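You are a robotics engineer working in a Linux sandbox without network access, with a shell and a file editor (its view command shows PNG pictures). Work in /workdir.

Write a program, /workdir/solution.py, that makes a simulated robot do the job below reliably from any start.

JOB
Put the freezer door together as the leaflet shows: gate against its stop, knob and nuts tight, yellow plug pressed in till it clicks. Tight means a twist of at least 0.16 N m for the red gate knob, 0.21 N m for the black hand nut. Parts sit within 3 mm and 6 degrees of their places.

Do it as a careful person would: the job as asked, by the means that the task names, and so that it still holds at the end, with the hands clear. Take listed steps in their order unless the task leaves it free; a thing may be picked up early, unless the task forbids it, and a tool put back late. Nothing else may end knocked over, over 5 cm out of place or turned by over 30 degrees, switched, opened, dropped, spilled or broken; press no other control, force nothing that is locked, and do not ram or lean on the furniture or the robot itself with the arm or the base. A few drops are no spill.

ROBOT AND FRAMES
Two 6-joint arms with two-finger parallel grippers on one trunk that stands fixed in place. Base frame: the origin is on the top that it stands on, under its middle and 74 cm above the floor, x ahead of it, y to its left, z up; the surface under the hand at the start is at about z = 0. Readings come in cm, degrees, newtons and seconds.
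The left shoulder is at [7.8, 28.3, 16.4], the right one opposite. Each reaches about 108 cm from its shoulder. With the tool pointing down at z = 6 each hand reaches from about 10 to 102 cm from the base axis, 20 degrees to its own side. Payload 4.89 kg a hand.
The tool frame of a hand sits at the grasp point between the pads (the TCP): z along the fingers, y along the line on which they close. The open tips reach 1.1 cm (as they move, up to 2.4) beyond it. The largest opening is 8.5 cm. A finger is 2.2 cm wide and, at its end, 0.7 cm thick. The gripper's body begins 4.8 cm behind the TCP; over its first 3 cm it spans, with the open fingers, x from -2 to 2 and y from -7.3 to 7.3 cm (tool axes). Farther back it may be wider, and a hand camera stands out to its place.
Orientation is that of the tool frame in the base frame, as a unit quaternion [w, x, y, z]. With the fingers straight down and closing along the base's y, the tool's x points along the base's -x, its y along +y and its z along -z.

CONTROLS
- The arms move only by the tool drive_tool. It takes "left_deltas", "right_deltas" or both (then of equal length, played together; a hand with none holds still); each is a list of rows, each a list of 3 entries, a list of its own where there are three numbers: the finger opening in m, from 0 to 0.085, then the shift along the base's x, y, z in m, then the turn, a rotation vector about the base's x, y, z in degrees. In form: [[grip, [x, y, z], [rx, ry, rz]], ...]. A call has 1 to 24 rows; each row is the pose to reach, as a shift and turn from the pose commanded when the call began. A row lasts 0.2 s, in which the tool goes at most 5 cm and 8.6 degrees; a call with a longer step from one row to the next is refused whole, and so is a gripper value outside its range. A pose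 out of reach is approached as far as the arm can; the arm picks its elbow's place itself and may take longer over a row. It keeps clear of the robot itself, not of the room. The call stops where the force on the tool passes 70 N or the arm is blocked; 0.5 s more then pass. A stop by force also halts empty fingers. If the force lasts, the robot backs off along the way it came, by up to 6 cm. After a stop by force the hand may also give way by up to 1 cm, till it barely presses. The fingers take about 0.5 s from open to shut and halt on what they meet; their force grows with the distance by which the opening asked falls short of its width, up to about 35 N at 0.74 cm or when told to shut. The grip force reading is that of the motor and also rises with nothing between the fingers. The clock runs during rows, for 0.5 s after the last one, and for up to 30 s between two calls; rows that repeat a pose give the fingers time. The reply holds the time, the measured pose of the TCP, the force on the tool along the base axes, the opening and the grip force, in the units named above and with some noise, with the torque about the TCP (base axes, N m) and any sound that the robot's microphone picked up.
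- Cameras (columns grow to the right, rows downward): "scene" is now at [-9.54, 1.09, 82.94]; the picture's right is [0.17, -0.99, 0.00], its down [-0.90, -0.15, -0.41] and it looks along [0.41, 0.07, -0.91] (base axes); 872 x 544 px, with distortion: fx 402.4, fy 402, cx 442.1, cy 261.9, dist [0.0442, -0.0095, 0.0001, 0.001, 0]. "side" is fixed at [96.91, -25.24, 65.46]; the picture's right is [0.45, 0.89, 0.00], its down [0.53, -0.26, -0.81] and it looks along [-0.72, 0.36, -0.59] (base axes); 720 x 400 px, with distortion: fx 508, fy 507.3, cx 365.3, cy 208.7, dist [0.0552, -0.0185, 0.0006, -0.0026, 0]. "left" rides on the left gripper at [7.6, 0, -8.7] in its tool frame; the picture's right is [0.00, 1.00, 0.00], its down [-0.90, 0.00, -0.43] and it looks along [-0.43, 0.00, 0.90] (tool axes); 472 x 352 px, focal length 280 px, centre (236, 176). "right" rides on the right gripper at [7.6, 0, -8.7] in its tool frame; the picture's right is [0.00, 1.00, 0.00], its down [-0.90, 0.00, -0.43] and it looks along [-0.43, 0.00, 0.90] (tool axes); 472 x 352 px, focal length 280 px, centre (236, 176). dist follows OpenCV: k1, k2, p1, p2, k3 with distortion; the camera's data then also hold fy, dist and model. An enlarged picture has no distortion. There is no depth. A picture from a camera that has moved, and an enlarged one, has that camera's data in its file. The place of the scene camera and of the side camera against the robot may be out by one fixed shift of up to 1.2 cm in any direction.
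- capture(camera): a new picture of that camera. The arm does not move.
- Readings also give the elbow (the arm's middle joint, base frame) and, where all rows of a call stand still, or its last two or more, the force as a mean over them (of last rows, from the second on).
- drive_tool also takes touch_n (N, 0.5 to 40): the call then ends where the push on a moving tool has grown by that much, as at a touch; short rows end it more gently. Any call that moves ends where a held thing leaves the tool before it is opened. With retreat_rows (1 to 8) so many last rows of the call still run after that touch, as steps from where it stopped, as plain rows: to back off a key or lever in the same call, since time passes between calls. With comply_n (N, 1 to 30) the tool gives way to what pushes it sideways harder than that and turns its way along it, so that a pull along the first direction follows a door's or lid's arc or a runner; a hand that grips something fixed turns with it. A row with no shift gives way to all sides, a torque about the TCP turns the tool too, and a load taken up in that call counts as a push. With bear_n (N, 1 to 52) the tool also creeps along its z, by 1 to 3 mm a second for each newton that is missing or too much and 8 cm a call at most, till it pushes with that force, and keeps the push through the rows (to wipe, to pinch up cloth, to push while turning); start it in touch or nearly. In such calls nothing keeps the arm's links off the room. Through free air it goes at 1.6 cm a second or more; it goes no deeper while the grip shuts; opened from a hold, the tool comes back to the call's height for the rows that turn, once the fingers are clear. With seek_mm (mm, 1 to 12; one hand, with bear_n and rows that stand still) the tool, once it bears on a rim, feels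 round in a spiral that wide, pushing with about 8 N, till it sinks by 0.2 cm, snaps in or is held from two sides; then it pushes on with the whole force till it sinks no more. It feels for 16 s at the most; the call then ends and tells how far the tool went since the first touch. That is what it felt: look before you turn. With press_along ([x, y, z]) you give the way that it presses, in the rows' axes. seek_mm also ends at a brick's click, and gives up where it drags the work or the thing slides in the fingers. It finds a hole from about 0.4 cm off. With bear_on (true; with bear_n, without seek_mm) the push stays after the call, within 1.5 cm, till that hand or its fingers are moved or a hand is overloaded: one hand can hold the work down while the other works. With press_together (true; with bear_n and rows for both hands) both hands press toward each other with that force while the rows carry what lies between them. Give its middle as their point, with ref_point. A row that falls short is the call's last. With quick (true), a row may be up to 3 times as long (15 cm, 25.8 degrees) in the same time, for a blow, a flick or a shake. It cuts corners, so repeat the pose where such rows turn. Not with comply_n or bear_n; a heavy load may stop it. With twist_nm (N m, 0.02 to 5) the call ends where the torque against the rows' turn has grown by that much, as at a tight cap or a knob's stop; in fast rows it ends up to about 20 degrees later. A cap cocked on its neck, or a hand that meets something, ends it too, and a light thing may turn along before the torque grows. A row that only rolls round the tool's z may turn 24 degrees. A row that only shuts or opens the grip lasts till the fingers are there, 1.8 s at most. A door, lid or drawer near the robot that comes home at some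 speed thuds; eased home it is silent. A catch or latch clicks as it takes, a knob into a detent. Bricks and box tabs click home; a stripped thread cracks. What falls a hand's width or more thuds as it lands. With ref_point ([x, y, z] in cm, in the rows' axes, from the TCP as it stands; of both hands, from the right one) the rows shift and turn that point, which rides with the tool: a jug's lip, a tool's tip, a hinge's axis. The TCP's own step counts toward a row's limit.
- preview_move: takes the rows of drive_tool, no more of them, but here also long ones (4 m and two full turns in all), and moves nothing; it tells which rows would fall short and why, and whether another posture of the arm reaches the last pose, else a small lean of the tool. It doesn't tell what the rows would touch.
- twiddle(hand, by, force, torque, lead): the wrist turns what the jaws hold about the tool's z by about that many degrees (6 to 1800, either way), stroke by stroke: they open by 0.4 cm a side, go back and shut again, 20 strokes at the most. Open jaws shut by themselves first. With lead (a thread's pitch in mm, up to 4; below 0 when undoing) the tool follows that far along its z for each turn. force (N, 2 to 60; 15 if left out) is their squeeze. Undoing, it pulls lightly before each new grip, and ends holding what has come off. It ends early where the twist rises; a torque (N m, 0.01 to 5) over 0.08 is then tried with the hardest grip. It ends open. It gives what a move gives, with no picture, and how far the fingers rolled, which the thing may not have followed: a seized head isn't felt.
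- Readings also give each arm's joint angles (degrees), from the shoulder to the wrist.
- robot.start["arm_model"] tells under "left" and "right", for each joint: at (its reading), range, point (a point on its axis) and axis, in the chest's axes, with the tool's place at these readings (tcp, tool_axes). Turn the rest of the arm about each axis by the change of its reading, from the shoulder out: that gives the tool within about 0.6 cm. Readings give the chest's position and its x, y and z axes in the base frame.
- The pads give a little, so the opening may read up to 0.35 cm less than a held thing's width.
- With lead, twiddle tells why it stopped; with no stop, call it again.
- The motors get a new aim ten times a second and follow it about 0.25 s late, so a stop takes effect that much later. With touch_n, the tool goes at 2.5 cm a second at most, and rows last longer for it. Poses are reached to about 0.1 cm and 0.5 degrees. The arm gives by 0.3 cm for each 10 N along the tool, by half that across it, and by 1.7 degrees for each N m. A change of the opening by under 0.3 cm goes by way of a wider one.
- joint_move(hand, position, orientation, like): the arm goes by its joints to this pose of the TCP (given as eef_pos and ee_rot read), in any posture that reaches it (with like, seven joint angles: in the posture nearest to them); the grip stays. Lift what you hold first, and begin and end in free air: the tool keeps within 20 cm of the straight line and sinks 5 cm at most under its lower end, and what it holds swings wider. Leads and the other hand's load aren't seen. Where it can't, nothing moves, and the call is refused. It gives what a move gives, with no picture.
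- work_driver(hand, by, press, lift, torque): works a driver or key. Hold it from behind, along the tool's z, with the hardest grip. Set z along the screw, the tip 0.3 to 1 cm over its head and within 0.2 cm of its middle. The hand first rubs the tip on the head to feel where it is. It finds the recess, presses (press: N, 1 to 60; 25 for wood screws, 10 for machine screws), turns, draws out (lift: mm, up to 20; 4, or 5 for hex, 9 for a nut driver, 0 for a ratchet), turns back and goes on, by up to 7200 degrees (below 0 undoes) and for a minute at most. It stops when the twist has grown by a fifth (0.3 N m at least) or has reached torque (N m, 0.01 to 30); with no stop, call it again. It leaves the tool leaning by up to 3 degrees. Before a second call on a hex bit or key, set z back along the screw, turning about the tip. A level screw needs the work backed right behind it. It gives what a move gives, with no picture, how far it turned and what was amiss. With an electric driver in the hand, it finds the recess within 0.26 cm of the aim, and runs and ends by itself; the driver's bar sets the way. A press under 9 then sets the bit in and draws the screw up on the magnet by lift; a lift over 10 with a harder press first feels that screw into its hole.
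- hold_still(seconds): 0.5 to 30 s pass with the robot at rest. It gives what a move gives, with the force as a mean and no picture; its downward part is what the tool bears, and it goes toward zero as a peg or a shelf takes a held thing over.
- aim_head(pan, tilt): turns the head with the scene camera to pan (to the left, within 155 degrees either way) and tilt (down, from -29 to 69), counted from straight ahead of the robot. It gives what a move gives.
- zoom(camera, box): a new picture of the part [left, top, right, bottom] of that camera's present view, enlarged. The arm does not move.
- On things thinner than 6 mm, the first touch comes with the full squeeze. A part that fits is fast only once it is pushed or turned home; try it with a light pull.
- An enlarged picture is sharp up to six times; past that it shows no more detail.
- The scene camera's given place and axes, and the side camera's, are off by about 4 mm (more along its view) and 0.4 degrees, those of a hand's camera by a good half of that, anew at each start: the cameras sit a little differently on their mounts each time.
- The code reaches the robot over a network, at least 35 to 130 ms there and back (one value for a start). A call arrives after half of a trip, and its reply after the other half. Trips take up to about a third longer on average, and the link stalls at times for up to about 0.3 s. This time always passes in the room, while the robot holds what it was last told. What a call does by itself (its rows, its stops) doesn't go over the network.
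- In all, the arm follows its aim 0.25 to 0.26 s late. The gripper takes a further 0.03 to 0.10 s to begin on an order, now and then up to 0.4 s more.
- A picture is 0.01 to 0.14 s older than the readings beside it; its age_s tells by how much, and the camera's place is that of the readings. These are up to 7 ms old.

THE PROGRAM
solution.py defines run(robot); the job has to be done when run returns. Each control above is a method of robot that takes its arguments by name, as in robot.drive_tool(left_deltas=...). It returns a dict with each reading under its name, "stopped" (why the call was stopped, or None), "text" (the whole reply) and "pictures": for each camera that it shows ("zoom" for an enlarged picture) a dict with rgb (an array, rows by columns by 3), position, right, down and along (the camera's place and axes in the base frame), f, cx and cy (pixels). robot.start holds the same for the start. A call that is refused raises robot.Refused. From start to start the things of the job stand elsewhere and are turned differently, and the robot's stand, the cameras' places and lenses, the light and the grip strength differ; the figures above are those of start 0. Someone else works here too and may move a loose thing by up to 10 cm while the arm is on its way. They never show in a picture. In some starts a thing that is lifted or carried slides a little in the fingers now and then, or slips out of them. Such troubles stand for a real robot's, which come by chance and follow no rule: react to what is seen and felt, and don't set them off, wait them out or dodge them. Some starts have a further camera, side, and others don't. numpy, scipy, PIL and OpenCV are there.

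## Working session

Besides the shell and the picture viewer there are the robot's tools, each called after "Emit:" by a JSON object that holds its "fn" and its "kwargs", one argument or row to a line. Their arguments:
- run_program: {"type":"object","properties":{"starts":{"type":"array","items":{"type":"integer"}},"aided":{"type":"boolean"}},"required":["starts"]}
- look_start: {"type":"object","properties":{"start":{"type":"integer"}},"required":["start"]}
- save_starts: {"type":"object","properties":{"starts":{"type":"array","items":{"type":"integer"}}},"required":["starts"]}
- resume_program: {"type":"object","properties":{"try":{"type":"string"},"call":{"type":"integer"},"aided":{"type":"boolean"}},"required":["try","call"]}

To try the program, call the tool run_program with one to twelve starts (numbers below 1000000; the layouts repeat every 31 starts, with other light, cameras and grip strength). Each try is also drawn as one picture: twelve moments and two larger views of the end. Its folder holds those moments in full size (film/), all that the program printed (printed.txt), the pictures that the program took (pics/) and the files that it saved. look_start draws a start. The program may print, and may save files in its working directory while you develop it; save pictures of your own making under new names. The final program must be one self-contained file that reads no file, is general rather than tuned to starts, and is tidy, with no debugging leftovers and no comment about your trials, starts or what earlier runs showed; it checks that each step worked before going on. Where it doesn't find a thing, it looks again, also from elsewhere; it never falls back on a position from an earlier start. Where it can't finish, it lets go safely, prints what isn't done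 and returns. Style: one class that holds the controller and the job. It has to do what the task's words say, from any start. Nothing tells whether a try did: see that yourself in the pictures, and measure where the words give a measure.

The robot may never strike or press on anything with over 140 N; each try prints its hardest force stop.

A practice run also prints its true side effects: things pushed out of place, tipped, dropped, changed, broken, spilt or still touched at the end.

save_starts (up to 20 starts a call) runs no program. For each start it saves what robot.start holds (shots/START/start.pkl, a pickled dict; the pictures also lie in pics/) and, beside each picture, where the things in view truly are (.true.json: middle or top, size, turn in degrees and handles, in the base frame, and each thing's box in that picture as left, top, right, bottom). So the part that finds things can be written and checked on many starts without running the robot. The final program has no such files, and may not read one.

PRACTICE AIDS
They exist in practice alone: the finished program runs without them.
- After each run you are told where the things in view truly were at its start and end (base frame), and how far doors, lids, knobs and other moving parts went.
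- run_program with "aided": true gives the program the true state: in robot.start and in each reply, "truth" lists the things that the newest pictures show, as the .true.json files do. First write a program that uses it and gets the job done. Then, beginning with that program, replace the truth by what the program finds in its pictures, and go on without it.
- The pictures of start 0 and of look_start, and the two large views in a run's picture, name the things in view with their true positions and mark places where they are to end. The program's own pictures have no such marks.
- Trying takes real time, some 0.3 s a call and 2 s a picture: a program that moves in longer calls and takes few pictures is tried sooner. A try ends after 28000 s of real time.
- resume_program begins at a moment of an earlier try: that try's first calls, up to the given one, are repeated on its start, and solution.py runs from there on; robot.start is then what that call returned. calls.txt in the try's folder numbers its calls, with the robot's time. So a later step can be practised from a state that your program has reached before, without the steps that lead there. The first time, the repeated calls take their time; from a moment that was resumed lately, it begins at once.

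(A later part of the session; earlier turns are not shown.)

```bash
cd /workdir && cat src/07_pictures.py
```

```text
# ---------------------------------------------------------------------- pictures

def new_picture(rgb, pose, f, centre):
    """blocked marks the pixels that show the robot, something that is known already, or nothing."""
    return Record(rgb=rgb, pose=pose, f=f, centre=centre, blocked=np.zeros(rgb.shape[:2], np.uint8))


def camera_pose(shot):
    return frame(shot["position"], np.array([shot["right"], shot["down"], shot["along"]]).T)


def project(picture, points):
    seen = place(inv(picture.pose), points)
    return picture.centre + picture.f * seen[..., :2] / np.maximum(seen[..., 2:], 1.0)


def ground(picture, pixels, height):
    """Where the rays through these pixels meet a level plane."""
    rays = np.c_[(pixels - picture.centre) / picture.f, np.ones(len(pixels))] @ picture.pose[:3, :3].T
    eye = picture.pose[:3, 3]
    return eye + rays * (height - eye[2]) / np.minimum(rays[:, 2:], -1e-3)


def sample(image, pixels, outside=0):
    pixels = np.clip(pixels, -9.0, 9000.0).astype(np.float32)
    return cv2.remap(image, pixels[..., 0], pixels[..., 1], cv2.INTER_LINEAR, borderValue=outside)


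def cover(picture, points):
    """Marks the hull of these points as blocked."""
    points = points[place(inv(picture.pose), points)[:, 2] > 1.5]
    if len(points) > 2:
        hull = cv2.convexHull(np.clip(project(picture, points), -20000, 20000).round().astype(np.int32))
        cv2.fillConvexPoly(picture.blocked, hull, 255)


def cover_spheres(picture, spheres):
    ball = unit(np.array([way for way in product((-1.0, 0.0, 1.0), repeat=3) if any(way)]))
    for sphere in spheres:
        if norm(sphere[:3] - picture.pose[:3, 3]) > 2.0 * sphere[3] + 4.0:
            cover(picture, sphere[:3] + 1.15 * sphere[3] * ball)


def without(picture, things, margin=0.15):
    """A copy of the picture in which these things are blocked."""
    picture = Record(**{**vars(picture), "blocked": picture.blocked.copy()})
    for thing in things:
        body = SHAPES[thing.kind]
        cover(picture, place(thing.pose, body.cloud + margin * unit(body.cloud - body.middle)))
    return picture


def without_edges(picture, things):
    """A copy of the picture in which only the edges of these things are blocked."""
    picture = without(picture, [])
    for thing in things:
        for pixel in edge_pixels(picture, SHAPES[thing.kind], thing.pose)[1].round().astype(int).tolist():
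            cv2.circle(picture.blocked, pixel, 2, 255, -1)
    return picture


def tone(rgb):
    return np.log(rgb.astype(np.float32) + 10.0)


def mat_tone(picture):
    """The colour of the mat, which is the bluest thing in view."""
    tones = tone(picture.rgb[::6, ::6][picture.blocked[::6, ::6] == 0])
    warmth = tones[:, 0] - tones[:, 2]
    return np.median(tones[warmth <= np.percentile(warmth, 20)], 0)


def ramp(value, low, high):
    return np.clip((value - low) / (high - low), 0.0, 1.0)


def colours(rgb, mat):
    """How much each pixel looks like the mat, or like a red, a yellow or a plain part."""
    red, green, blue = np.moveaxis(tone(rgb) - mat, -1, 0)
    maps = {"red": ramp(red - green, 0.6, 0.9), "yellow": ramp(green - blue, 0.6, 0.9), "mat": ramp(red - blue, 0.32, 0.14)}
    maps["plain"] = (1.0 - maps["mat"]) * (1.0 - np.maximum(maps["red"], maps["yellow"]))
    return maps


def crop(picture, middle, radius, half):
    """What lies within a radius of a point, as a square picture that reaches half so many pixels from its middle."""
    seen = place(inv(picture.pose), middle)
    span = int(np.clip(2 * radius * picture.f * norm(seen) / max(seen[2], 1.0) ** 2, 8, 1500))
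    corner, scale = np.round(project(picture, middle) - span / 2), 2 * half / span
    rgb, blocked = (cv2.resize(cv2.warpAffine(image, np.c_[np.eye(2), -corner], (span, span), borderValue=outside),
                               (2 * half, 2 * half), interpolation=cv2.INTER_AREA if scale < 1 else cv2.INTER_LINEAR)
                    for image, outside in ((picture.rgb, 0), (picture.blocked, 255)))
    return Record(rgb=rgb, blocked=blocked, pose=picture.pose, f=picture.f * scale,
                  centre=(picture.centre - corner + 0.5) * scale - 0.5)


def evidence(picture, mat, colour):
    """Maps of how well each pixel fits an edge in eight directions, a part's colour, and the mat."""
    tones = cv2.GaussianBlur(tone(picture.rgb), (0, 0), 0.6)
    dx, dy = cv2.Sobel(tones, -1, 1, 0, scale=0.125), cv2.Sobel(tones, -1, 0, 1, scale=0.125)
    total = (dx * dx + dy * dy).sum(2) + 0.03 ** 2
    maps = [(((dx * np.cos(angle) + dy * np.sin(angle)) ** 2).sum(2) / total) ** 3 for angle in np.arange(8) * np.pi / 8]
    shades = colours(picture.rgb, mat)
    unseen = np.array([0.35] * 8 + [0.5, 0.7])[:, None, None]
    return np.where(picture.blocked > 0, unseen, maps + [shades[colour], shades["mat"]]).astype(np.float32)


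def edge_pixels(picture, body, pose):
    """A shape's visible edge points, their pixels, and the edges' normals in the picture."""
    index = outline(body, place(inv(pose), picture.pose[:3, 3]))
    pixels = project(picture, place(pose, body.points[index]))
    along = unit(project(picture, place(pose, body.points[index] + 0.01 * body.tangents[index])) - pixels)
    return body.points[index], pixels, along[:, ::-1] * [1.0, -1.0]


def template(picture, body, pose):
    """Where a shape puts edges, colour and bare mat in a picture, each as rows of (map, y, x).

    Only faces that look upward count for colour, since upright steel mirrors the mat.
    """
    _, pixels, normals = edge_pixels(picture, body, pose)
    direction = np.round(np.arctan2(normals[:, 1], normals[:, 0]) * 8 / np.pi) % 8
    corners, facing = place(pose, body.corners), body.normals @ pose[:3, :3].T
    front = np.flatnonzero(((corners[:, 0] - picture.pose[:3, 3]) * facing).sum(1) < 0)
    front = front[np.argsort(corners[front, :, 2].max(1) + corners[front, :, 2].mean(1))]
    label = np.zeros(picture.blocked.shape, np.uint8)
    for face, upward in zip((project(picture, corners[front]) * 16).astype(np.int32), (facing[front, 2] > 0.4).tolist()):
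        cv2.fillConvexPoly(label, face, 1 + upward, shift=4)
    away = cv2.distanceTransform((label == 0).astype(np.uint8), cv2.DIST_L2, 3)
    groups = [np.c_[direction, np.clip(pixels[:, ::-1].round(), 0, len(label) - 1)].astype(int),
              np.insert(np.argwhere(label == (2 if (label == 2).any() else label.max())), 0, 8, 1),
              np.insert(np.argwhere((away > 1.5) & (away < 5.0)), 0, 9, 1)]
    return [group[np.linspace(0, len(group) - 1, min(len(group), 150)).astype(int)] for group in groups]


def scorer(picture, kind, middle, shifts, detail, on_mat):
    """A function that rates a pose of a part near this middle, for each of these shifts, by what the picture shows."""
    body = SHAPES[kind]
    step = body.radius / detail
    slack = int(np.ceil(norm(shifts, axis=1).max() / step))
    view = crop(picture, middle, 1.25 * body.radius + slack * step, int(1.25 * detail) + slack)
    maps = np.pad(evidence(view, picture.mat, PARTS[kind].colour), ((0, 0), (slack, slack), (slack, slack)), "edge")
    moved = np.clip(project(view, middle + shifts) - project(view, middle), -slack, slack).round().astype(int)[:, ::-1] + slack
    low, high = moved.min(0), moved.max(0) + 1
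    windows = sliding_window_view(maps[:, low[0]:, low[1]:], high - low, (1, 2))

    def rate(pose):
        groups = template(view, body, pose)[:3 if on_mat else 2]
        if not all(len(group) for group in groups):
            return np.zeros(len(shifts))
        means = [windows[tuple(group.T)].mean(0) ** power for group, power in zip(groups, (1.0, 0.5, 1.0))]
        return np.prod(means, 0)[tuple((moved - low).T)]

    return rate


def match(pictures, kind, poses, reach, detail=22, rise=None):
    """Tries a part in poses with one middle, shifted by up to reach over the bench and up to rise above or below.

    Gives the best score and pose. Without a rise, the part is taken to lie on the mat.
    """
    step = SHAPES[kind].radius / detail
    counts = np.ceil(np.array([reach, reach, (rise or 0.0) / 2]) / step).astype(int)
    shifts = (np.indices(2 * counts + 1).reshape(3, -1).T - counts) * step * [1.0, 1.0, 2.0]
    shifts = shifts[norm(shifts[:, :2], axis=1) <= reach + step]
    scorers = [scorer(picture, kind, place(poses[0], SHAPES[kind].middle), shifts, detail, rise is None)
               for picture in pictures]
    best = Record(kind=kind, score=0.0, pose=poses[0], on_mat=rise is None)
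    for pose in poses:
        scores = np.mean([rate(pose) for rate in scorers], 0)
        if scores.max() > best.score:
            best.score, best.pose = float(scores.max()), frame(shifts[scores.argmax()]) @ pose
    return best


def nearest_edges(picture, pixels, normals, reach):
    """For each pixel, the offset along its normal to a clear edge within reach, and whether there is one."""
    offsets = np.linspace(-1.0, 1.0, 41) * (reach + 2.0)
    grid = (pixels[:, None, None] + offsets[:, None, None] * normals[:, None, None]
            + np.linspace(-2.0, 2.0, 3)[:, None] * (normals[:, ::-1] * [1.0, -1.0])[:, None, None]).reshape(len(pixels), -1, 2)
    profile = np.sqrt(sample(picture.rgb, grid).astype(np.float32) + 20.0).reshape(len(pixels), -1, 3, 3).mean(2)
    pitch = offsets[1] - offsets[0]
    slope = gaussian_filter1d(profile, max(0.8, reach / 8) / pitch, 1, order=1, mode="nearest") / pitch
    strength = np.abs(slope[..., 0] - slope[..., 2]) + 0.5 * norm(slope, axis=2)
    peaks = (strength[:, 1:-1] >= strength[:, :-2]) & (strength[:, 1:-1] >= strength[:, 2:])
    best = (peaks * np.sqrt(strength[:, 1:-1]) * np.exp(-0.7 * (offsets[1:-1] / reach) ** 2)).argmax(1) + 1
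    before, top, after = (strength[np.arange(len(best)), best + shift] for shift in (-1, 0, 1))
    found = offsets[best] + pitch * np.clip((before - after) / (2 * (before - 2 * top + after) - 1e-9), -1.0, 1.0)
    free = sample(picture.blocked, grid[:, 1::6], 255).max(1) == 0
    return found, free & (top * max(0.8, reach / 8) > 0.08) & (np.abs(found) < reach), free


def nudge(change):
    return frame(change[:3], spin(change[3:]))


def fit(pictures, kind, pose, freedom, reaches=(0.5, 0.25, 0.12, 0.07), mount_freedom=np.zeros(6)):
    """Fits a shape's edges to the pictures.

    freedom is the doubt about its pose (three shifts, three turns) along the base's axes, and mount_freedom that about
    the camera's. Gives the pose, the camera's correction, and the shares of the edges that are in view and that agree.
    """
    body, doubt, change = SHAPES[kind], np.r_[freedom, mount_freedom], np.zeros(12)
    pivot, fitted = frame(place(pose, body.middle)), pose
    for reach in np.repeat(reaches, 2):
        slopes, errors, visible = [], [], []
        for picture in pictures:
            picture = Record(**{**vars(picture), "pose": picture.pose @ nudge(change[6:])})
            points, pixels, normals = edge_pixels(picture, body, fitted)
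            seen = place(inv(picture.pose) @ fitted, points)
            scale = picture.f / norm(place(inv(picture.pose), pivot[:3, 3]))
            offsets, good, free = nearest_edges(picture, pixels, normals, max(reach * scale, 1.8))
            pull = np.c_[normals, -(normals * seen[:, :2]).sum(1) / seen[:, 2]] * picture.f / seen[:, 2:] / scale
            outer, arm = pull @ picture.pose[:3, :3].T, place(fitted, points) - pivot[:3, 3]
            slopes.append(np.c_[outer, np.radians(np.cross(arm, outer)), -pull, -np.radians(np.cross(seen, pull))][good] * doubt)
            errors.append(offsets[good] / scale)
            visible.append(free)
        slopes, errors, visible = np.vstack(slopes), np.concatenate(errors), np.concatenate(visible)
        spread, step = max(0.45 * reach, 0.8 / scale), np.zeros(12)
        for _ in range(4):
            weights = 0.3 / (spread ** 2 + (errors - slopes @ step) ** 2) ** 2 * spread ** 2
            step = np.linalg.solve((slopes.T * weights) @ slopes + np.eye(12),
                                   (slopes.T * weights) @ errors - change / np.maximum(doubt, 1e-9))
        change = change + step * doubt
        fitted = pivot @ nudge(change[:6]) @ inv(pivot) @ pose
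    agree = (np.abs(errors - slopes @ step) < max(0.05, 1.0 / scale)).sum() / max(visible.sum(), 1)
    return Record(kind=kind, pose=fitted, mount=nudge(change[6:]), seen=visible.mean(), agree=agree)


def turned_about(pose, kind, turns):
    """A part's pose, turned about its middle by each of these rotations."""
    middle = place(pose, SHAPES[kind].middle)
    return frame(middle, turns) @ frame(-middle) @ pose


def flipped(pose, kind):
    return turned_about(pose, kind, spin(180.0 * pose[:3, 0]))


def like(pose, kind, other):
    """Of the poses in which a part looks the same, the one that is turned most like another."""
    relative, period = inv(pose) @ other, PARTS[kind].period
    turn = yaw_of(relative) * (tilt_of(relative) < 20.0)
    return pose @ frame(axes=about_z(turn - wrap(turn, period) if period else turn))


def within(offset, tolerance):
    return offset is not None and norm(offset[:3, 3]) < tolerance and tilt_of(offset) < 7.0


def resting(kind, tilt):
    """A part's pose on the bench when it has tipped over so far about its x axis."""
    pose = frame(axes=spin([tilt, 0.0, 0.0]))
    return raised(pose, -bottom_of(kind, pose)) if tilt else pose


def yaws(kind, tilt, step):
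    """The turns about the vertical, in such steps, that make a part with this tilt look different."""
    return about_z(np.arange(0.0, 360.0 if tilt % 180.0 else max(PARTS[kind].period, 1.0), step))


def cell_size(kind):
    return np.clip(1.2 * SHAPES[kind].radius, 3.0, 10.0)


def inside(points, low, high):
    return ((points[..., :2] > low) & (points[..., :2] < high)).all(-1)


def seeds(picture, kind, height, low, high):
    """Places at this height, between two corners, where there is enough of a part's colour for it to be there."""
    body, thin = SHAPES[kind], max(int(picture.f / picture.pose[2, 3] / 6), 1)
    shade = colours(picture.rgb[::thin, ::thin], picture.mat)[PARTS[kind].colour] * (picture.blocked[::thin, ::thin] == 0)
    points = ground(picture, np.argwhere(shade > 0.5)[:, ::-1] * thin, height)
    points = points[inside(points, low, high)]
    _, cell, counts = np.unique(np.floor(points[:, :2] / cell_size(kind)), axis=0, return_inverse=True, return_counts=True)
    middles = np.stack([np.bincount(cell.ravel(), along) / counts for along in points.T], 1)
    areas = counts * (thin * norm(middles - picture.pose[:3, 3], axis=1) / picture.f) ** 2
    return middles[areas > 0.05 * body.radius ** 2]


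def distinct(guesses, count):
    """The best of these guesses, no two of them at the same place."""
    kept = []
    for guess in sorted(guesses, key=lambda guess: -guess.score):
        if all(norm(middle_of(guess) - middle_of(other)) > 0.6 * SHAPES[guess.kind].radius for other in kept):
            kept.append(guess)
    return kept[:count]


def settle(picture, guess, tilt):
    """A guess at a part on the bench, refined and rated anew."""
    kind, radius = guess.kind, SHAPES[guess.kind].radius
    pose = match([picture], kind, turned_about(guess.pose, kind, yaws(kind, tilt, 6.0)), 0.25 * radius, 26).pose
    pixel = norm(middle_of(guess) - picture.pose[:3, 3]) / picture.f
    pose = fit([picture], kind, pose, LEVEL, np.maximum(np.sqrt(radius) * np.array([0.2, 0.1, 0.05]), 1.5 * pixel)).pose
    score = match([picture], kind, [pose], 0.0, 36).score * (0.9 if tilt else 1.0)
    return Record(kind=kind, pose=pose, score=score, on_mat=True)


def candidates(picture, kind, low, high, tilts=(0.0,)):
    """The likeliest poses of a part on the bench between two corners, the best first."""
    found = []
    for tilt in tilts:
        rest = Record(kind=kind, pose=resting(kind, tilt))
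        rough = [match([picture], kind, turned_about(frame(seed - middle_of(rest)) @ rest.pose, kind, yaws(kind, tilt, 15.0)),
                       0.9 * cell_size(kind) + 1.0, 14) for seed in seeds(picture, kind, middle_of(rest)[2], low, high)]
        rough = [guess for guess in rough if inside(middle_of(guess), low, high)]
        found += [settle(picture, guess, tilt) for guess in distinct(rough, 6)]
    return distinct(found, 6)


def headroom(kind, pose, plate):
    """How far a part is above the plate or the bench."""
    cloud = place(pose, SHAPES[kind].cloud)
    return (cloud[:, 2] - PLATE_TOP * (norm((cloud - plate[:3, 3])[:, :2], axis=1) < 11.5)).min()


def polish(pictures, kind, pose, plate):
    """Shakes a rough pose, ever more finely, into what several pictures show, and keeps it out of the plate."""
    radius, random = SHAPES[kind].radius, np.random.default_rng(0)
    for spread, detail in ((22.0, 12), (13.0, 16), (8.0, 20), (4.0, 24)):
        pitch, detail = min(radius, 3.0) / detail, int(detail * max(radius / 3.0, 1.0))
        turns = spin(np.vstack([np.zeros(3), spread * min(3.0 / radius, 1.0) * random.normal(size=(60, 3))]))
        poses = [raised(shaken, max(4.0 * pitch - 0.4 - headroom(kind, shaken, plate), 0.0))
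                 for shaken in turned_about(pose, kind, turns)]
        pose = match(pictures, kind, poses, 4.0 * pitch, detail, 3.9 * pitch).pose
    pose = fit(pictures, kind, pose, (0.5, 0.5, 0.5, 8.0, 8.0, 8.0), (0.3, 0.2, 0.12)).pose
    if kind in REVERSIBLE and tilt_of(pose) > 90.0:
        pose = flipped(pose, kind)
    if not PARTS[kind].period:
        pose = pose @ frame(axes=about_z(np.degrees(np.arctan2(-pose[2, 0], pose[2, 1]))))
    return match(pictures, kind, [pose], 0.0, 28, 0.0)


def is_borne(part, plate, points, slack):
    """Whether a part rests on the bench, on the plate or on these points, and has not sunk into the plate."""
    cloud, lowest = place(part.pose, SHAPES[part.kind].cloud[::5]), headroom(part.kind, part.pose, plate)
    return lowest > -0.4 - slack and min(lowest, norm(cloud[:, None] - points, axis=2).min()) < slack


def on_plate(pictures, kind, plate, seat, points):
    """The likeliest poses of a part that lies by its seat or anyhow among these points of the door, the best first."""
    body, is_round = SHAPES[kind], PARTS[kind].period < 90.0
    tilts = np.arange(0.0, 181.0, 30.0) if is_round else PARTS[kind].tilts
    turns = np.concatenate([yaws(kind, tilt, 24.0 if is_round else 15.0) @ spin([tilt, 0.0, 0.0]) for tilt in tilts])
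    thickness, rough = np.ptp(body.cloud, axis=0).min(), []
    for x, y in product(np.arange(-12.0, 13.0, 6.0), repeat=2):
        cell = place(plate, np.array([x, y, 0.0]))
        low = thickness / 2 + PLATE_TOP * (np.hypot(x, y) < 9.0)
        high = min(points[norm((points - cell)[:, :2], axis=1) < 6.0, 2].max(initial=0.0), 5.0) + min(body.radius, 2.5)
        pose = frame(cell + (low + high) / 2 * UP - body.middle)
        detail = int(max(12, 3.0 * body.radius))
        rough.append(match(pictures, kind, turned_about(pose, kind, turns), 4.3, detail, abs(high - low) / 2))
    poses = [guess.pose for guess in distinct([guess for guess in rough if is_borne(guess, plate, points, 2.0)], 6)]
    if is_round and kind not in REVERSIBLE:
        poses += [flipped(pose, kind) for pose in poses]
    guesses = [polish(pictures, kind, pose, plate) for pose in [*poses, plate @ seat]]
    return distinct([guess for guess in guesses if is_borne(guess, plate, points, 0.5)], 5)


def mat_lookup(picture):
    """A function that tells for points in space how much the picture shows mat there, or NaN if it can't be seen."""
    shown = np.pad(np.where(picture.blocked > 0, np.nan, colours(picture.rgb, picture.mat)["mat"]), 1, constant_values=np.nan)
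    return lambda points: shown[tuple(np.moveaxis(
        np.clip(project(picture, points)[..., ::-1] + 1.5, 0, np.array(shown.shape) - 1).astype(int), -1, 0))]


def find_leaflet(pictures):
    """The pose of the leaflet, which faces the robot: the mat ends along its foot and the lower parts of its sides."""
    lookups, best = [mat_lookup(picture) for picture in pictures], np.array([20.0, 0.0, 0.0])
    rim = [(0.0, y, -1.0, 0.0) for y in np.linspace(-18.0, 18.0, 8)]
    rim += [(x, side * LEAFLET_HALF_WIDTH, 0.0, side) for side, x in product((1.0, -1.0), np.linspace(3.0, 12.0, 6))]
    rim, outward = np.moveaxis(np.array(rim).reshape(-1, 2, 2) @ spin([0.0, -LEAFLET_SLOPE, 0.0])[:, :2].T, 1, 0)
    for counts, pitch in (((17, 17, 22), 3.0), ((5, 5, 5), 1.0), ((5, 5, 5), 0.4)):
        grid = best + np.array(list(product(*(range(-count, count + 1) for count in counts)))) * pitch * [1.0, 1.0, 2.7]
        grid = grid[np.abs(wrap(grid[:, 2] - np.degrees(np.arctan2(grid[:, 1], grid[:, 0])))) < 75.0]
        scores = 0.0
        for on_mat in lookups:
            outer, inner, deep = (on_mat((rim + way * outward) @ about_z(-grid[:, 2]) + grid[:, None] * [1, 1, 0])
                                  for way in (1.2 * pitch, -1.2 * pitch, -10.0))
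            scores = scores + (np.nan_to_num(outer - inner) - np.nan_to_num(deep)).mean(1)
        best = grid[scores.argmax()]
    return frame(best * [1, 1, 0], about_z(best[2]))


def bench_ends(picture):
    """How far the bench reaches to the right and to the left."""
    x, y = np.meshgrid(np.arange(10.0, 50.0), np.arange(OWN_ROOM - 4.0, 90.0), indexing="ij")
    on_mat, ends = mat_lookup(picture), []
    for side in (-1.0, 1.0):
        shown = on_mat(np.stack([x, side * y, 0.0 * x], 2))
        bench = (shown > 0.5).sum(0) > np.maximum((shown < 0.5).sum(0), 3)
        ends.append(side * max(y[0, np.argmin(np.r_[bench[:-1], False])], OWN_ROOM))
    return np.array(ends)
```

```bash
cd /workdir && cat src/10_motion.py src/20_plan.py src/25_grasp.py
```

```text
class DoorAssembler:
    """The controller for both arms, and the job. A step that goes wrong raises RuntimeError and is tried again."""

    def __init__(self, robot):
        self.robot = robot
        self.state = robot.start
        self.opening = {hand: 8.5 for hand in HANDS}
        self.mounts = {hand: HAND_CAMERA for hand in HANDS}
        self.scene_shift = np.eye(4)
        self.ends = np.array([-OWN_ROOM, OWN_ROOM])
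        self.first = None
        self.leaflet = None
        self.plate = None
        self.loose = []
        self.fitted = []
        self.load = None
        self.mistaken = []
        self.balked = []
        self.unsure = []
        self.entered = False
        self.upset = False
        self.repeated = False
        self.heard = ""

    def trace(self, *things):
        pass

    # ------------------------------------------------------------------ readings and moves

    def call(self, control, **arguments):
        try:
            reply = getattr(self.robot, control)(**arguments)
        except self.robot.Refused as refusal:
            raise RuntimeError(f"{control} was refused: {refusal}") from refusal
        if "left_eef_pos" in reply:
            self.state = reply
            self.heard += reply["text"].partition("heard")[2].partition("\n")[0]
            self.check_load()
        return reply

    def check_load(self):
        load = self.load
        if load is not None and load.width - self.width(load.hand) > min(0.6, 0.5 * load.width):
            self.trace("dropped", load)
            self.load, self.upset = None, True
            raise RuntimeError(f"the {load.kind} slipped out of the fingers")

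    def holds(self, hand):
        return self.load is not None and self.load.hand == hand

    def pose(self, hand):
        w, x, y, z = self.state[hand + "_ee_rot"]
        return frame(self.state[hand + "_eef_pos"], Rotation.from_quat([x, y, z, w]).as_matrix())

    def width(self, hand):
        return self.state[hand + "_gripper_width"]

    def force(self, hand):
        return np.array(self.state[hand + "_force"])

    def rows(self, hand, poses):
        here, rows, last = self.pose(hand), [], np.zeros(3)
        for pose in poses:
            turn = rotvec(pose[:3, :3] @ here[:3, :3].T)
            if norm(turn - last) > 180.0:
                turn = turn - 360.0 * unit(turn)
            rows.append([self.opening[hand] / 100, ((pose - here)[:3, 3] / 100).tolist(), turn.tolist()])
            last = turn
        return rows

    def follow(self, hand, poses, hold=0, **options):
        """Drives through the poses, and tells why the tool stopped early if it did."""
        for first in range(0, len(poses), 20):
            rows = self.rows(hand, poses[first:first + 20])
            if first + 20 >= len(poses):
                rows += rows[-1:] * hold
            reply = self.call("drive_tool", **{hand + "_deltas": rows}, **options)
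            if reply["stopped"]:
                return reply["stopped"]
            if "short by" in reply["text"]:
                self.balk(hand, poses[-1], f"the {hand} arm falls short")
        return None

    def move(self, hand, pose, stride=4.0, hold=0, **options):
        """Moves the tool in a straight line."""
        here = self.pose(hand)
        way, turn = (pose - here)[:3, 3], rotvec(pose[:3, :3] @ here[:3, :3].T)
        count = int(np.ceil(max(norm(way) / stride, norm(turn) / 7.5, 1.0)))
        share = np.linspace(0, 1, count + 1)[1:, None]
        return self.follow(hand, frame(here[:3, 3] + share * way, spin(share * turn) @ here[:3, :3]), hold, **options)

    def home_in(self, hand, pose, **options):
        """Moves the tool through free air, and once more if it has not landed well."""
        for _ in range(3):
            if self.move(hand, pose, hold=1, **options):
                raise RuntimeError(f"the {hand} hand met something on its way")
            if distance(self.pose(hand), pose) < 0.1 and angle_between(self.pose(hand), pose) < 0.6:
                return

    def balk(self, hand, pose, reason):
        """Gives up a pose of the tool, so that the next try takes another."""
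        self.balked.append(Record(hand=hand, pose=pose))
        raise RuntimeError(reason)

    def shift(self, hand, offset, **options):
        return self.move(hand, frame(offset) @ self.pose(hand), **options)

    def stay(self, hand, rows=3, **options):
        row = [self.opening[hand] / 100, [0.0, 0.0, 0.0], [0.0, 0.0, 0.0]]
        return self.call("drive_tool", **{hand + "_deltas": [row] * rows}, **options)

    def grip(self, hand, opening):
        self.opening[hand] = float(np.clip(opening, 0.0, 8.5))
        self.stay(hand, 2)

    def in_reach(self, hand, poses):
        """Asks the robot whether it can take the tool through these poses."""
        keep = np.unique(np.linspace(len(poses) - 1, 0, min(len(poses), 20)).round().astype(int))
        try:
            reply = self.call("preview_move", **{hand + "_deltas": self.rows(hand, poses[keep])})
        except RuntimeError:
            return False
        return "fall short" not in reply["text"]

    def present(self, hand):
        return postures_of(hand, self.pose(hand)[None])[0]

    def drive(self, hand, postures):
        """Takes the arm through free air to the first of these postures to which there is a way."""
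        for posture in postures:
            for route in islice(self.routes(hand, self.present(hand), posture), 6):
                poses = tool_poses(hand, route)
                if self.in_reach(hand, poses):
                    if self.follow(hand, poses, hold=1):
                        raise RuntimeError(f"the {hand} arm was stopped on its way")
                    return
        self.balk(hand, tool_poses(hand, postures[:1])[0], f"the {hand} arm has no clear way")

    def park(self, hand):
        """Takes an arm out of the way."""
        rests = self.rests(hand)
        rests = rests[self.clearance(hand, rests, self.present(OTHER[hand])) > 0.0]
        if len(rests) and np.abs(rests[0] - self.present(hand)).max() > 3.0:
            self.drive(hand, rests[:4])

    def give_way(self, hand, rests):
        """Takes an idle arm to the best of these postures, after the other has drawn back if it has to."""
        if np.abs(rests[0] - self.present(hand)).max() > 0.1:
            if next(self.routes(hand, self.present(hand), rests[0]), None) is None:
                self.park(OTHER[hand])
            self.drive(hand, rests[:4])

    def travel(self, hand, pose, onward=(), opening=None):
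        """Takes the tool to a pose, after the other arm has made way for it and for the poses that are to follow."""
        postures = postures_of(hand, np.array([pose, *onward]))
        rests = self.making_way(hand, postures)
        if not len(rests):
            self.balk(hand, pose, f"the {hand} arm has no room there")
        self.give_way(OTHER[hand], rests)
        if opening is not None:
            self.opening[hand] = opening
        self.drive(hand, postures[:1])

    # ------------------------------------------------------------------ room for the arms

    def leaflet_gap(self, spheres):
        """The least gap to the leaflet and to its stand behind it."""
        board = place(inv(self.leaflet @ frame(axes=spin([0.0, -LEAFLET_SLOPE, 0.0]))), spheres[..., :3])
        beyond = np.stack([board[..., 0] - LEAFLET_LENGTH, np.abs(board[..., 1]) - LEAFLET_HALF_WIDTH, board[..., 2]], -1)
        return (norm(np.maximum(beyond, 0.0), axis=-1) - spheres[..., 3]).min(1)

    def spheres(self, hand, postures):
        overhang = (0.0, 0.0)
        if self.holds(hand):
            along = place(self.load.grip, SHAPES[self.load.kind].cloud)[:, 0]
            overhang = (along.min(), along.max())
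        return arm_spheres(hand, np.atleast_2d(postures), overhang=overhang)

    def margins(self, hand, postures, other=None, floor=-9.0):
        """For each posture, the room that is left toward each kind of obstacle; below zero there is too little.

        other is the other arm's posture, and floor the height that the hand must keep.
        """
        arm, reachable = self.spheres(hand, postures)
        whole, tool = joined(arm), joined(arm, ("hand", "fingers"))
        trunk, swinging = joined(arm, ("shoulder", "upper arm")), whole[:, 5:]
        foot = gap(arm["fingers"], np.array([[[BASE_X, -BASE_Y * SIDE[hand], 0.0, 7.5]]])) - 4.6
        gaps = [gap(tool, trunk) - 3.0,
                gap(arm["wrist"], trunk) - 4.0,
                gap(arm["load"], trunk) - 0.5,
                gap(tool[:, 6:], arm["forearm"]) - 3.0,
                np.maximum(foot, 0.25 + 0.1 * foot),
                gap(whole, mast_spheres(self.state["head pan, tilt"][0])) - 0.8,
                self.leaflet_gap(whole) - LEAFLET_ROOM,
                (self.ends[1] - swinging[..., 1] - swinging[..., 3]).min(1) - WALL_ROOM,
                (swinging[..., 1] - swinging[..., 3] - self.ends[0]).min(1) - WALL_ROOM,
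                (arm["hand"][..., 2] - arm["hand"][..., 3]).min(1) - 1.2,
                (tool[..., 2] - tool[..., 3] - 5.0 * (tool[..., 0] > 56.0)).min(1) - floor,
                np.where(reachable, 99.0, -99.0)]
        if other is not None:
            gaps.append(gap(whole, joined(self.spheres(OTHER[hand], other)[0])) - 2.4)
        return np.stack(gaps, 1)

    def clearance(self, hand, postures, other=None):
        return self.margins(hand, postures, other).min(1)

    def routes(self, hand, first, last):
        """Yields clear ways from one posture to another: straight if it can be, else by way of others."""
        other = self.present(OTHER[hand])
        floor = FREE_HEIGHT + (self.load.hold.tip if self.load is not None else 0.0)
        least = np.minimum(self.margins(hand, [first, last], other, floor) - 0.05, 0.0)

        def extend(tree, posture, needed):
            for path in tree[:1] + sorted(tree[1:], key=lambda path: norm(path[-1] - posture))[:2]:
                steps = between(hand, path[-1], posture)
                if (self.margins(hand, steps, other, floor) >= needed).all():
                    tree.append(np.vstack([path, steps]))
                    return tree[-1]
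            return None

        straight = extend([first[None]], last, least.min(0))
        if straight is not None:
            yield straight[1:]
        trees, random = ([first[None]], [last[None]]), np.random.default_rng(len(self.balked))
        for spread in np.linspace(0.2, 2.5, 700):
            share = random.choice([0.0, 1.0, random.random()], 6)
            via = first + share * (last - first) + spread * random.normal(size=6) * [16, 12, 10, 20, 0, 0]
            if self.margins(hand, via, other, floor).min() > 0.2:
                head, tail = (extend(tree, via, needed) for tree, needed in zip(trees, least))
                if head is not None and tail is not None:
                    yield np.vstack([head[1:], tail[-2::-1]])

    def rests(self, hand):
        """Postures in which an arm can wait, upright unless it holds a part, the most usual first."""
        headings = np.arange(-160.0, 161.0, 10.0)
        stances = [(42, 44), (36, 50), (50, 44)] if self.holds(hand) else [(28, 92), (38, 84), (16, 96), (45, 62)]
        options = np.array([[heading, *stance, 0.0, 0.0, 0.0] for heading, stance in product(headings, stances)])
        clear = (self.clearance(hand, options) > 0.3).reshape(len(headings), -1)
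        stretch = np.cumsum(~clear.any(1))
        here = np.argmin(np.abs(headings - self.present(hand)[0]) + 999.0 * ~clear.any(1))
        unusual = np.abs(headings + 60.0 * SIDE[hand])[:, None] + 12.0 * np.arange(len(stances))
        keep = (clear & (stretch == stretch[here])[:, None]).ravel()
        return options[keep][np.argsort(unusual.ravel()[keep])]

    def making_way(self, hand, postures):
        """Postures of the other arm that leave room for all of these, the present one first if it will do."""
        swing = self.leaflet_gap(self.spheres(hand, np.linspace(self.present(hand), postures[0], 16))[0]["shoulder"])
        if self.clearance(hand, postures).min() < 0.0 or swing.min() < min(LEAFLET_ROOM, swing[0] - 0.05):
            return []
        options = np.vstack([self.present(OTHER[hand]), self.rests(OTHER[hand])])
        working = joined(self.spheres(hand, postures)[0]).reshape(1, -1, 4)
        room = gap(joined(self.spheres(OTHER[hand], options)[0]), working) - 2.4
        order = np.argsort(0.04 * np.arange(len(room)) - np.minimum(room, 3.0))
        return options[order][room[order] > 0.0]

    # ------------------------------------------------------------------ choice of grips

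    def door(self):
        """The plate and the parts that are fitted to it."""
        parts = [Record(kind=part.kind, pose=self.plate @ part.pose) for part in self.fitted]
        return [Record(kind="plate", pose=self.plate)] + parts

    def things(self):
        """All that is known to stand on the bench."""
        return self.door() + [part for part in self.loose if part.on_mat]

    def others(self, part):
        return [thing for thing in self.things()
                if part is None or thing.kind != part.kind or distance(thing.pose, part.pose) > 1.0]

    def obstacles(self, without=None):
        return points_of(self.others(without))

    @staticmethod
    def above(tool):
        """The pose over this one from which the hand comes down, and to which it goes up again."""
        return raised(tool, np.maximum(FREE_HEIGHT + 5.5 - tool[..., 2, 3], 4.0))

    def ease(self, hand, tools, openings, points):
        """Rates tool poses by the room round the arm and the fingers; below zero a pose can't be used."""
        postures = postures_of(hand, np.concatenate([tools, self.above(tools)]))
        arm = self.clearance(hand, postures).reshape(2, -1).min(0)
        for balk in self.balked:
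            alike = ((tools * balk.pose)[:, :3, :3].sum(1) > [0.7, 0.7, 0.99]).all(1)
            arm[alike & (norm((tools - balk.pose)[:, :2, 3], axis=1) < 3.0) & (balk.hand == hand)] = -9.0
        fingers = [min(hand_gap(tool, opening, points) for opening in openings) if room > 0.0 else 0.0
                   for tool, room in zip(tools, arm)]
        room = np.minimum(np.minimum(arm, 3.0) - 0.3, 3.0 * np.array(fingers) - 0.3)
        return room * (1.0 - np.abs(postures[:len(tools), 3]) / 600.0)

    def usable(self, hand, tool):
        return len(self.making_way(hand, postures_of(hand, np.array([tool, self.above(tool)])))) > 0

    def seating(self, step, way, least=0.0):
        """The best pose of the tool for seating a part that lies so in the hand, or None."""
        turns = frame(axes=about_z(PARTS[step.kind].turns))
        tools = self.plate @ raised(step.seat, step.release - step.seat[2, 3]) @ turns @ inv(way.grip)
        eases = self.ease(way.hand, tools, (way.hold.width, way.hold.width + RELEASE), self.obstacles())
        return next((tools[best] for best in np.argsort(-eases)
                     if eases[best] > least and self.usable(way.hand, tools[best])), None)

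    def grasps(self, part, holds, leans=(0.0,), least=0.0):
        """The ways in which a part can be taken, the easiest first."""
        ways, points = [], self.obstacles(without=part)
        for hand, hold, lean in product(HANDS, holds, leans):
            way = take(part, hold, lean)
            if way is not None and hand_gap(inv(way.grip), hold.opening, SHAPES[part.kind].cloud) > 0.05:
                ease = self.ease(hand, way.tool[None], (hold.width, hold.opening), points)[0]
                habit = 0.01 * SIDE[hand] * part.pose[1, 3] - 0.02 * abs(lean)
                way.hand, way.rating = hand, ease + habit - 3.0 * way.skew - 0.12 * tilt_of(righted(way))
                ways += [way] * bool(ease > least)
        return (way for way in sorted(ways, key=lambda way: -way.rating) if self.usable(way.hand, way.tool))

    def direct_grasp(self, step, part):
        """A grip with which the part can be both picked up and seated."""
        ways = self.grasps(part, PARTS[part.kind].holds)
        return next((way for way in ways if self.seating(step, way) is not None), None)

    def free_places(self, kind, near, without=None):
        """Spots on the bench with room all round for this part, the nearest first."""
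        spots = np.array(list(product(np.arange(18.0, 48.0, 3.0), np.arange(-45.0, 46.0, 3.0), [0.0])))
        room = self.leaflet_gap(np.c_[spots, np.full(len(spots), 3.0)][:, None])
        for thing in self.others(without):
            room = np.minimum(room, norm(spots - thing.pose[:3, 3] * [1, 1, 0], axis=1) - SHAPES[thing.kind].radius)
        spots = spots[room > SHAPES[kind].radius + 2.0]
        return spots[np.argsort(norm(spots - near, axis=1))]

    def stopovers(self, way, part=None):
        """Yields poses on the bench in which a part so held can be set down."""
        points, rest = self.obstacles(without=part), righted(way)
        for spot in self.free_places(way.kind, way.tool[:3, 3], without=part)[:80:2]:
            poses = frame(spot, about_z(AROUND)) @ rest
            eases = self.ease(way.hand, poses @ inv(way.grip), (way.hold.width, way.hold.opening), points)
            for best in np.argsort(-eases)[:3]:
                if eases[best] > min(1.5, 0.5 * eases.max()) > 0.1 and self.usable(way.hand, poses[best] @ inv(way.grip)):
                    yield poses[best]

    def stopover(self, step, way, part=None):
        """A pose in which a part can be set down and then be taken with a grip that seats it, or None."""
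        return next((pose for pose in self.stopovers(way, part)
                     if self.direct_grasp(step, upright(way.kind, pose)) is not None), None)

    def plan(self, step, part):
        """A grip for a part, or None. Unless it is direct, the part must be set down on the way and taken anew."""
        way = self.direct_grasp(step, part) if part.on_mat and tilt_of(part.pose) < 10.0 else None
        if way is not None:
            way.direct = True
            return way
        for least in (0.0, -0.9):
            for way in islice(self.grasps(part, PARTS[part.kind].holds + PARTS[part.kind].shifts, LEANS, least), 12):
                if self.stopover(step, way, part) is not None:
                    way.direct = False
                    return way
        return None
```

```bash
cd /workdir && cat src/30_look.py src/35_find.py
```

```text
    # ------------------------------------------------------------------ taking pictures

    def zoom(self, camera, box):
        return self.call("zoom", camera=camera, box=[float(edge) for edge in box])["pictures"]["zoom"]

    def mosaic(self, camera, count):
        """A camera's whole view, put together from enlarged pictures, so many to a side."""
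        plain = self.robot.start["pictures"][camera]
        size, centre = np.array(plain["rgb"].shape[1::-1]), np.array([plain["cx"], plain["cy"]])
        picture = new_picture(np.zeros((*(count * size[::-1]), 3), np.uint8), None, count * plain["f"], count * centre - 0.5)
        picture.blocked[:] = 255
        for corner in product(range(count), repeat=2):
            low = np.array(corner) * size * 0.96 / count
            tile = self.zoom(camera, [*low, *(low + (0.04 + 0.96 / count) * size)])
            scale = picture.f / tile["f"]
            warp = np.c_[scale * np.eye(2), picture.centre - scale * (np.array([tile["cx"], tile["cy"]]) - 0.5)]
            covered = cv2.warpAffine(np.full(tile["rgb"].shape[:2], 255, np.uint8), warp, tuple(count * size)) == 255
            picture.rgb[covered] = cv2.warpAffine(tile["rgb"], warp, tuple(count * size))[covered]
            picture.blocked[covered] = 0
            picture.pose = camera_pose(tile)
        return picture

    def scene_picture(self):
        picture = self.mosaic("scene", 3)
        picture.pose = self.scene_shift @ picture.pose
        return self.hide_robot(picture)

    def first_picture(self):
        """The scene camera's picture from the start, freed of its distortion."""
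        shot = self.robot.start["pictures"]["scene"]
        centre = np.array([shot["cx"], shot["cy"]]) - 0.5
        lens, ideal = (np.r_[np.c_[np.diag([shot["f"], f]), centre], [UP]] for f in (shot.get("fy", shot["f"]), shot["f"]))
        pixels = cv2.initUndistortRectifyMap(lens, np.array(shot.get("dist", np.zeros(5))), None, ideal,
                                             shot["rgb"].shape[1::-1], cv2.CV_32FC2)[0]
        picture = new_picture(sample(shot["rgb"], pixels), camera_pose(shot), shot["f"], centre)
        picture.blocked = sample(picture.blocked, pixels, 255)
        return self.hide_robot(picture)

    def hide_robot(self, picture, own=None):
        """Blocks the robot in a picture, of whose own hand only the fingers can show."""
        for hand in HANDS:
            arm = self.spheres(hand, self.present(hand))[0]
            cover_spheres(picture, joined(arm, ("shoulder", "upper arm") if hand == own else None)[0])
        mast = mast_spheres(self.state["head pan, tilt"][0])[0]
        cover_spheres(picture, mast[mast[:, 2] < 40.0])
        picture.mat = mat_tone(picture)
        return picture

    def hide_fingers(self, picture, hand):
        tool = self.pose(hand)
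        picture.pose = tool @ self.mounts[hand]
        for box, side in product(hand_boxes(self.width(hand))[:4], (1.0, -1.0)):
            cover(picture, place(tool, np.array(list(product(*box.T))) * [1.0, side, 1.0]))
        picture.mat = mat_tone(picture)
        return picture

    def hand_picture(self, hand, middle=None, radius=None):
        """A picture by a hand's camera, enlarged to what lies within a radius of a point."""
        plain = self.robot.start["pictures"][hand]
        size = np.array(plain["rgb"].shape[1::-1])
        half, centre = size / 2, size / 2
        if middle is not None:
            seen = place(inv(self.pose(hand) @ self.mounts[hand]), middle)
            half = half * np.clip(radius * plain["f"] / seen[2] / half[1], 0.3, 1.0)
            centre = np.clip([plain["cx"], plain["cy"]] + plain["f"] * seen[:2] / seen[2], half, size - half)
        shot = self.zoom(hand, [*(centre - half), *(centre + half)])
        return self.hide_fingers(new_picture(shot["rgb"], None, shot["f"], np.array([shot["cx"], shot["cy"]]) - 0.5), hand)

    def overview(self):
        for hand in HANDS:
            self.park(hand)
        return self.scene_picture()

    def look_round(self, hand):
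        """Pictures of the plate from four sides."""
        over = postures_of(hand, frame(self.plate[:3, 3] + 17.0 * UP, tool_axes(0.0))[None])[0]
        views = []
        for roll, rise in ((-120.0, 0.0), (-40.0, 8.0), (40.0, 0.0), (120.0, 8.0)):
            posture = over + [0.0, 0.0, rise, roll - over[3], 0.0, 0.0]
            if len(self.making_way(hand, posture[None])):
                self.travel(hand, tool_poses(hand, posture[None])[0], opening=None if self.load else 8.5)
                views.append(self.hide_robot(self.hand_picture(hand), hand))
        if len(views) < 3:
            raise RuntimeError(f"the {hand} hand can't look at the plate")
        return views

    def sweep(self):
        """Takes the hands over the bench, and yields a picture from each place."""
        for hand, (x, y) in product(HANDS, ((10.0, 18.0), (38.0, 18.0), (38.0, 48.0), (16.0, 60.0))):
            tools = [frame([x, y * SIDE[hand], 26.0] - 11.0 * about_z(yaw)[:, 0], tool_axes(yaw))
                     for yaw in sorted(AROUND, key=lambda yaw: abs(wrap(yaw - 120.0 * SIDE[hand])))]
            for tool in islice((tool for tool in tools if self.usable(hand, tool)), 1):
                with suppress(RuntimeError):
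                    self.travel(hand, tool, opening=8.5)
                    yield self.hide_robot(self.hide_fingers(self.mosaic(hand, 2), hand), hand)

    # ------------------------------------------------------------------ finding things

    def missing(self, kind):
        known = self.loose + self.fitted + ([] if self.load is None else [self.load])
        return sum(step.kind == kind for step in STEPS) - sum(part.kind == kind for part in known)

    def bench_view(self, picture, sought=None):
        """The picture without the leaflet and without all else that is known, but for one part."""
        picture = without(picture, [Record(kind="leaflet", pose=self.leaflet)], 1.5)
        return without(picture, self.others(sought), 0.3)

    def bench_corners(self):
        return np.array([-7.0, self.ends[0] + 1.0]), np.array([60.0, self.ends[1] - 1.0])

    def tilts(self, kind):
        """The ways in which a part may lie on the bench."""
        return PARTS[kind].tilts if self.upset else (0.0,)

    def note(self, guesses, least):
        """Takes the best of these guesses for parts that are missing. One that has come to nothing counts for less."""
        def repeats(guess, parts):
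            return sum(part.kind == guess.kind and norm(middle_of(guess) - middle_of(part)) < 1.3 for part in parts)

        def worth(guess):
            return guess.score - 0.15 * repeats(guess, self.mistaken)

        for guess in sorted(guesses, key=worth, reverse=True):
            if worth(guess) > least and self.missing(guess.kind) and not repeats(guess, self.door() + self.loose):
                self.trace("noted", guess)
                self.loose.insert(0, guess)

    def forget(self, part):
        self.loose = [other for other in self.loose if other is not part]

    def collect(self, picture, kinds, least=0.45):
        for kind in kinds:
            if self.missing(kind):
                self.note(candidates(self.bench_view(picture), kind, *self.bench_corners(), self.tilts(kind)), least)

    def search_plate(self, step):
        """Looks for a step's part close by the plate, and gives guesses at how it may lie on it."""
        views = self.look_round(self.near_hand())
        for view in views:
            self.collect(view, [step.kind], 0.55)
        if not self.missing(step.kind):
            return []
        views = [without_edges(view, self.door()[1:]) for view in views]
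        return on_plate(views, step.kind, self.plate, step.seat, points_of(self.door()))

    def near_hand(self):
        return HANDS[int(self.plate[1, 3] < 0.0)]

    def search(self, kinds, step=None):
        """Looks for missing parts from the head, then on the plate if a step's part has gone astray, then all round."""
        scene = self.overview()
        self.collect(scene, kinds)
        strays = self.search_plate(step) if self.upset and self.missing(step.kind) else []
        self.note(strays, 0.5)
        pictures = self.sweep()
        while any(map(self.missing, kinds)) and (picture := next(pictures, None)) is not None:
            self.collect(picture, kinds)
        self.note(strays, 0.35)
        self.collect(scene, kinds, 0.2)

    def survey(self):
        """Finds the leaflet, the bench's ends, the plate and the parts."""
        scene, plates = self.overview(), []
        self.ends = bench_ends(scene)
        self.leaflet = find_leaflet([self.first, scene])
        pan, tilt = self.state["head pan, tilt"]
        for turn in (0.0, 20.0, -20.0):
            if turn and not plates:
                self.call("aim_head", pan=pan + turn, tilt=tilt)
                scene = self.scene_picture()
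            view = without(scene, [Record(kind="leaflet", pose=self.leaflet)], 1.5)
            plates = plates or [plate for plate in candidates(view, "plate", *self.bench_corners()) if plate.score > 0.2]
        if not plates:
            raise RuntimeError("the plate is not in sight")
        self.plate = plates[0].pose
        for hand in HANDS:
            self.calibrate(hand)
        self.scene_shift = frame((self.plate - plates[0].pose)[:3, 3])
        scene.pose = self.scene_shift @ scene.pose
        self.collect(scene, SEARCH_ORDER)
        if any(map(self.missing, SEARCH_ORDER)):
            self.search(SEARCH_ORDER)

    # ------------------------------------------------------------------ measuring

    def calibrate(self, hand):
        """Measures the plate, and with it how the hand's camera sits."""
        views = self.look_round(hand)
        turns = turned_about(self.plate, "plate", about_z(np.arange(-6.0, 7.0, 2.0)))
        guess = match(views[1:2], "plate", turns, 3.0, 50)
        measured = fit(views, "plate", guess.pose, LEVEL, (0.9, 0.5, 0.25, 0.12, 0.07), MOUNT_DOUBT)
        self.trace("calib", measured)
        if measured.agree < 0.65:
            raise RuntimeError("the plate doesn't look as it should")
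        self.plate, self.mounts[hand] = measured.pose, self.mounts[hand] @ measured.mount

    def look_at(self, hand, part):
        """Measures a loose part from above, or finds it nearby if it has been moved. Tells whether it was seen."""
        middle = middle_of(part)
        for radius, reach in ((SHAPES[part.kind].radius + 4.0, 9.0), (30.0, 18.0)):
            picture = self.bench_view(self.hand_picture(hand, middle, radius), part)
            for guess in candidates(picture, part.kind, middle[:2] - reach, middle[:2] + reach, self.tilts(part.kind))[:1]:
                measured = fit([picture], part.kind, guess.pose, LEVEL, (0.15, 0.07))
                self.trace("look", guess, measured)
                if guess.score > 0.38 and measured.agree > 0.55:
                    part.pose = like(measured.pose, part.kind, part.pose)
                    return True
        return False

    def measure_plate(self, picture):
        """Brings the plate's pose up to date from a hand's picture."""
        picture = without(picture, self.door()[1:], 0.2)
        measured = fit([picture], "plate", self.plate, LEVEL)
        self.trace("plate", measured)
        if measured.agree < 0.55:
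            turns = turned_about(self.plate, "plate", about_z(np.arange(-30.0, 31.0, 3.0)))
            measured = fit([picture], "plate", match([picture], "plate", turns, 11.0, 40).pose, LEVEL)
            self.trace("plate", measured)
        if measured.agree < 0.55:
            raise RuntimeError("the plate is not where it was")
        self.plate = measured.pose

    def measure_load(self, picture):
        """Brings up to date how the part lies in the fingers, along which it can slide."""
        picture = Record(**{**vars(picture), "pose": self.mounts[self.load.hand]})
        starts = frame(np.outer([0.0, 0.3, -0.3, 0.6, -0.6, 0.9], UP)) @ self.load.grip
        fits = [fit([picture], self.load.kind, start, (0.02, 0, 0.3, 0, 0, 0), (0.2, 0.1, 0.06)) for start in starts]
        slid = max(fits, key=lambda option: option.agree - 0.1 * distance(option.pose, self.load.grip))
        self.trace("load", fit([picture], self.load.kind, slid.pose, IN_FINGERS, (0.3, 0.15, 0.07)), slid)
        if distance(slid.pose, self.load.grip) > 0.15:
            self.load.grip = slid.pose

    def measure_seated(self, step, views):
        """How a part lies against its seat, or None if it isn't there. One view tells only where it stands."""
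        seat, loose = self.plate @ step.seat, float(len(views) > 1)
        turns = seat @ frame(axes=about_z(np.arange(0.0, 60.0, 12.0 if step.kind == "nut" else 60.0)))
        rough = match(views, step.kind, turns, 0.7, int(max(SHAPES[step.kind].radius / 0.09, 16)), 0.5 * loose)
        freedom = (0.3, 0.3, 0.3 * loose, 4.0 * loose, 4.0 * loose, 3.0)
        measured = fit(views, step.kind, rough.pose, freedom, (0.15, 0.1, 0.07))
        measured.score = rough.score
        self.trace("seated", step, measured, len(views))
        found = rough.score > 0.36 and measured.agree > 0.35
        return inv(seat) @ like(measured.pose, step.kind, seat) if found else None
```

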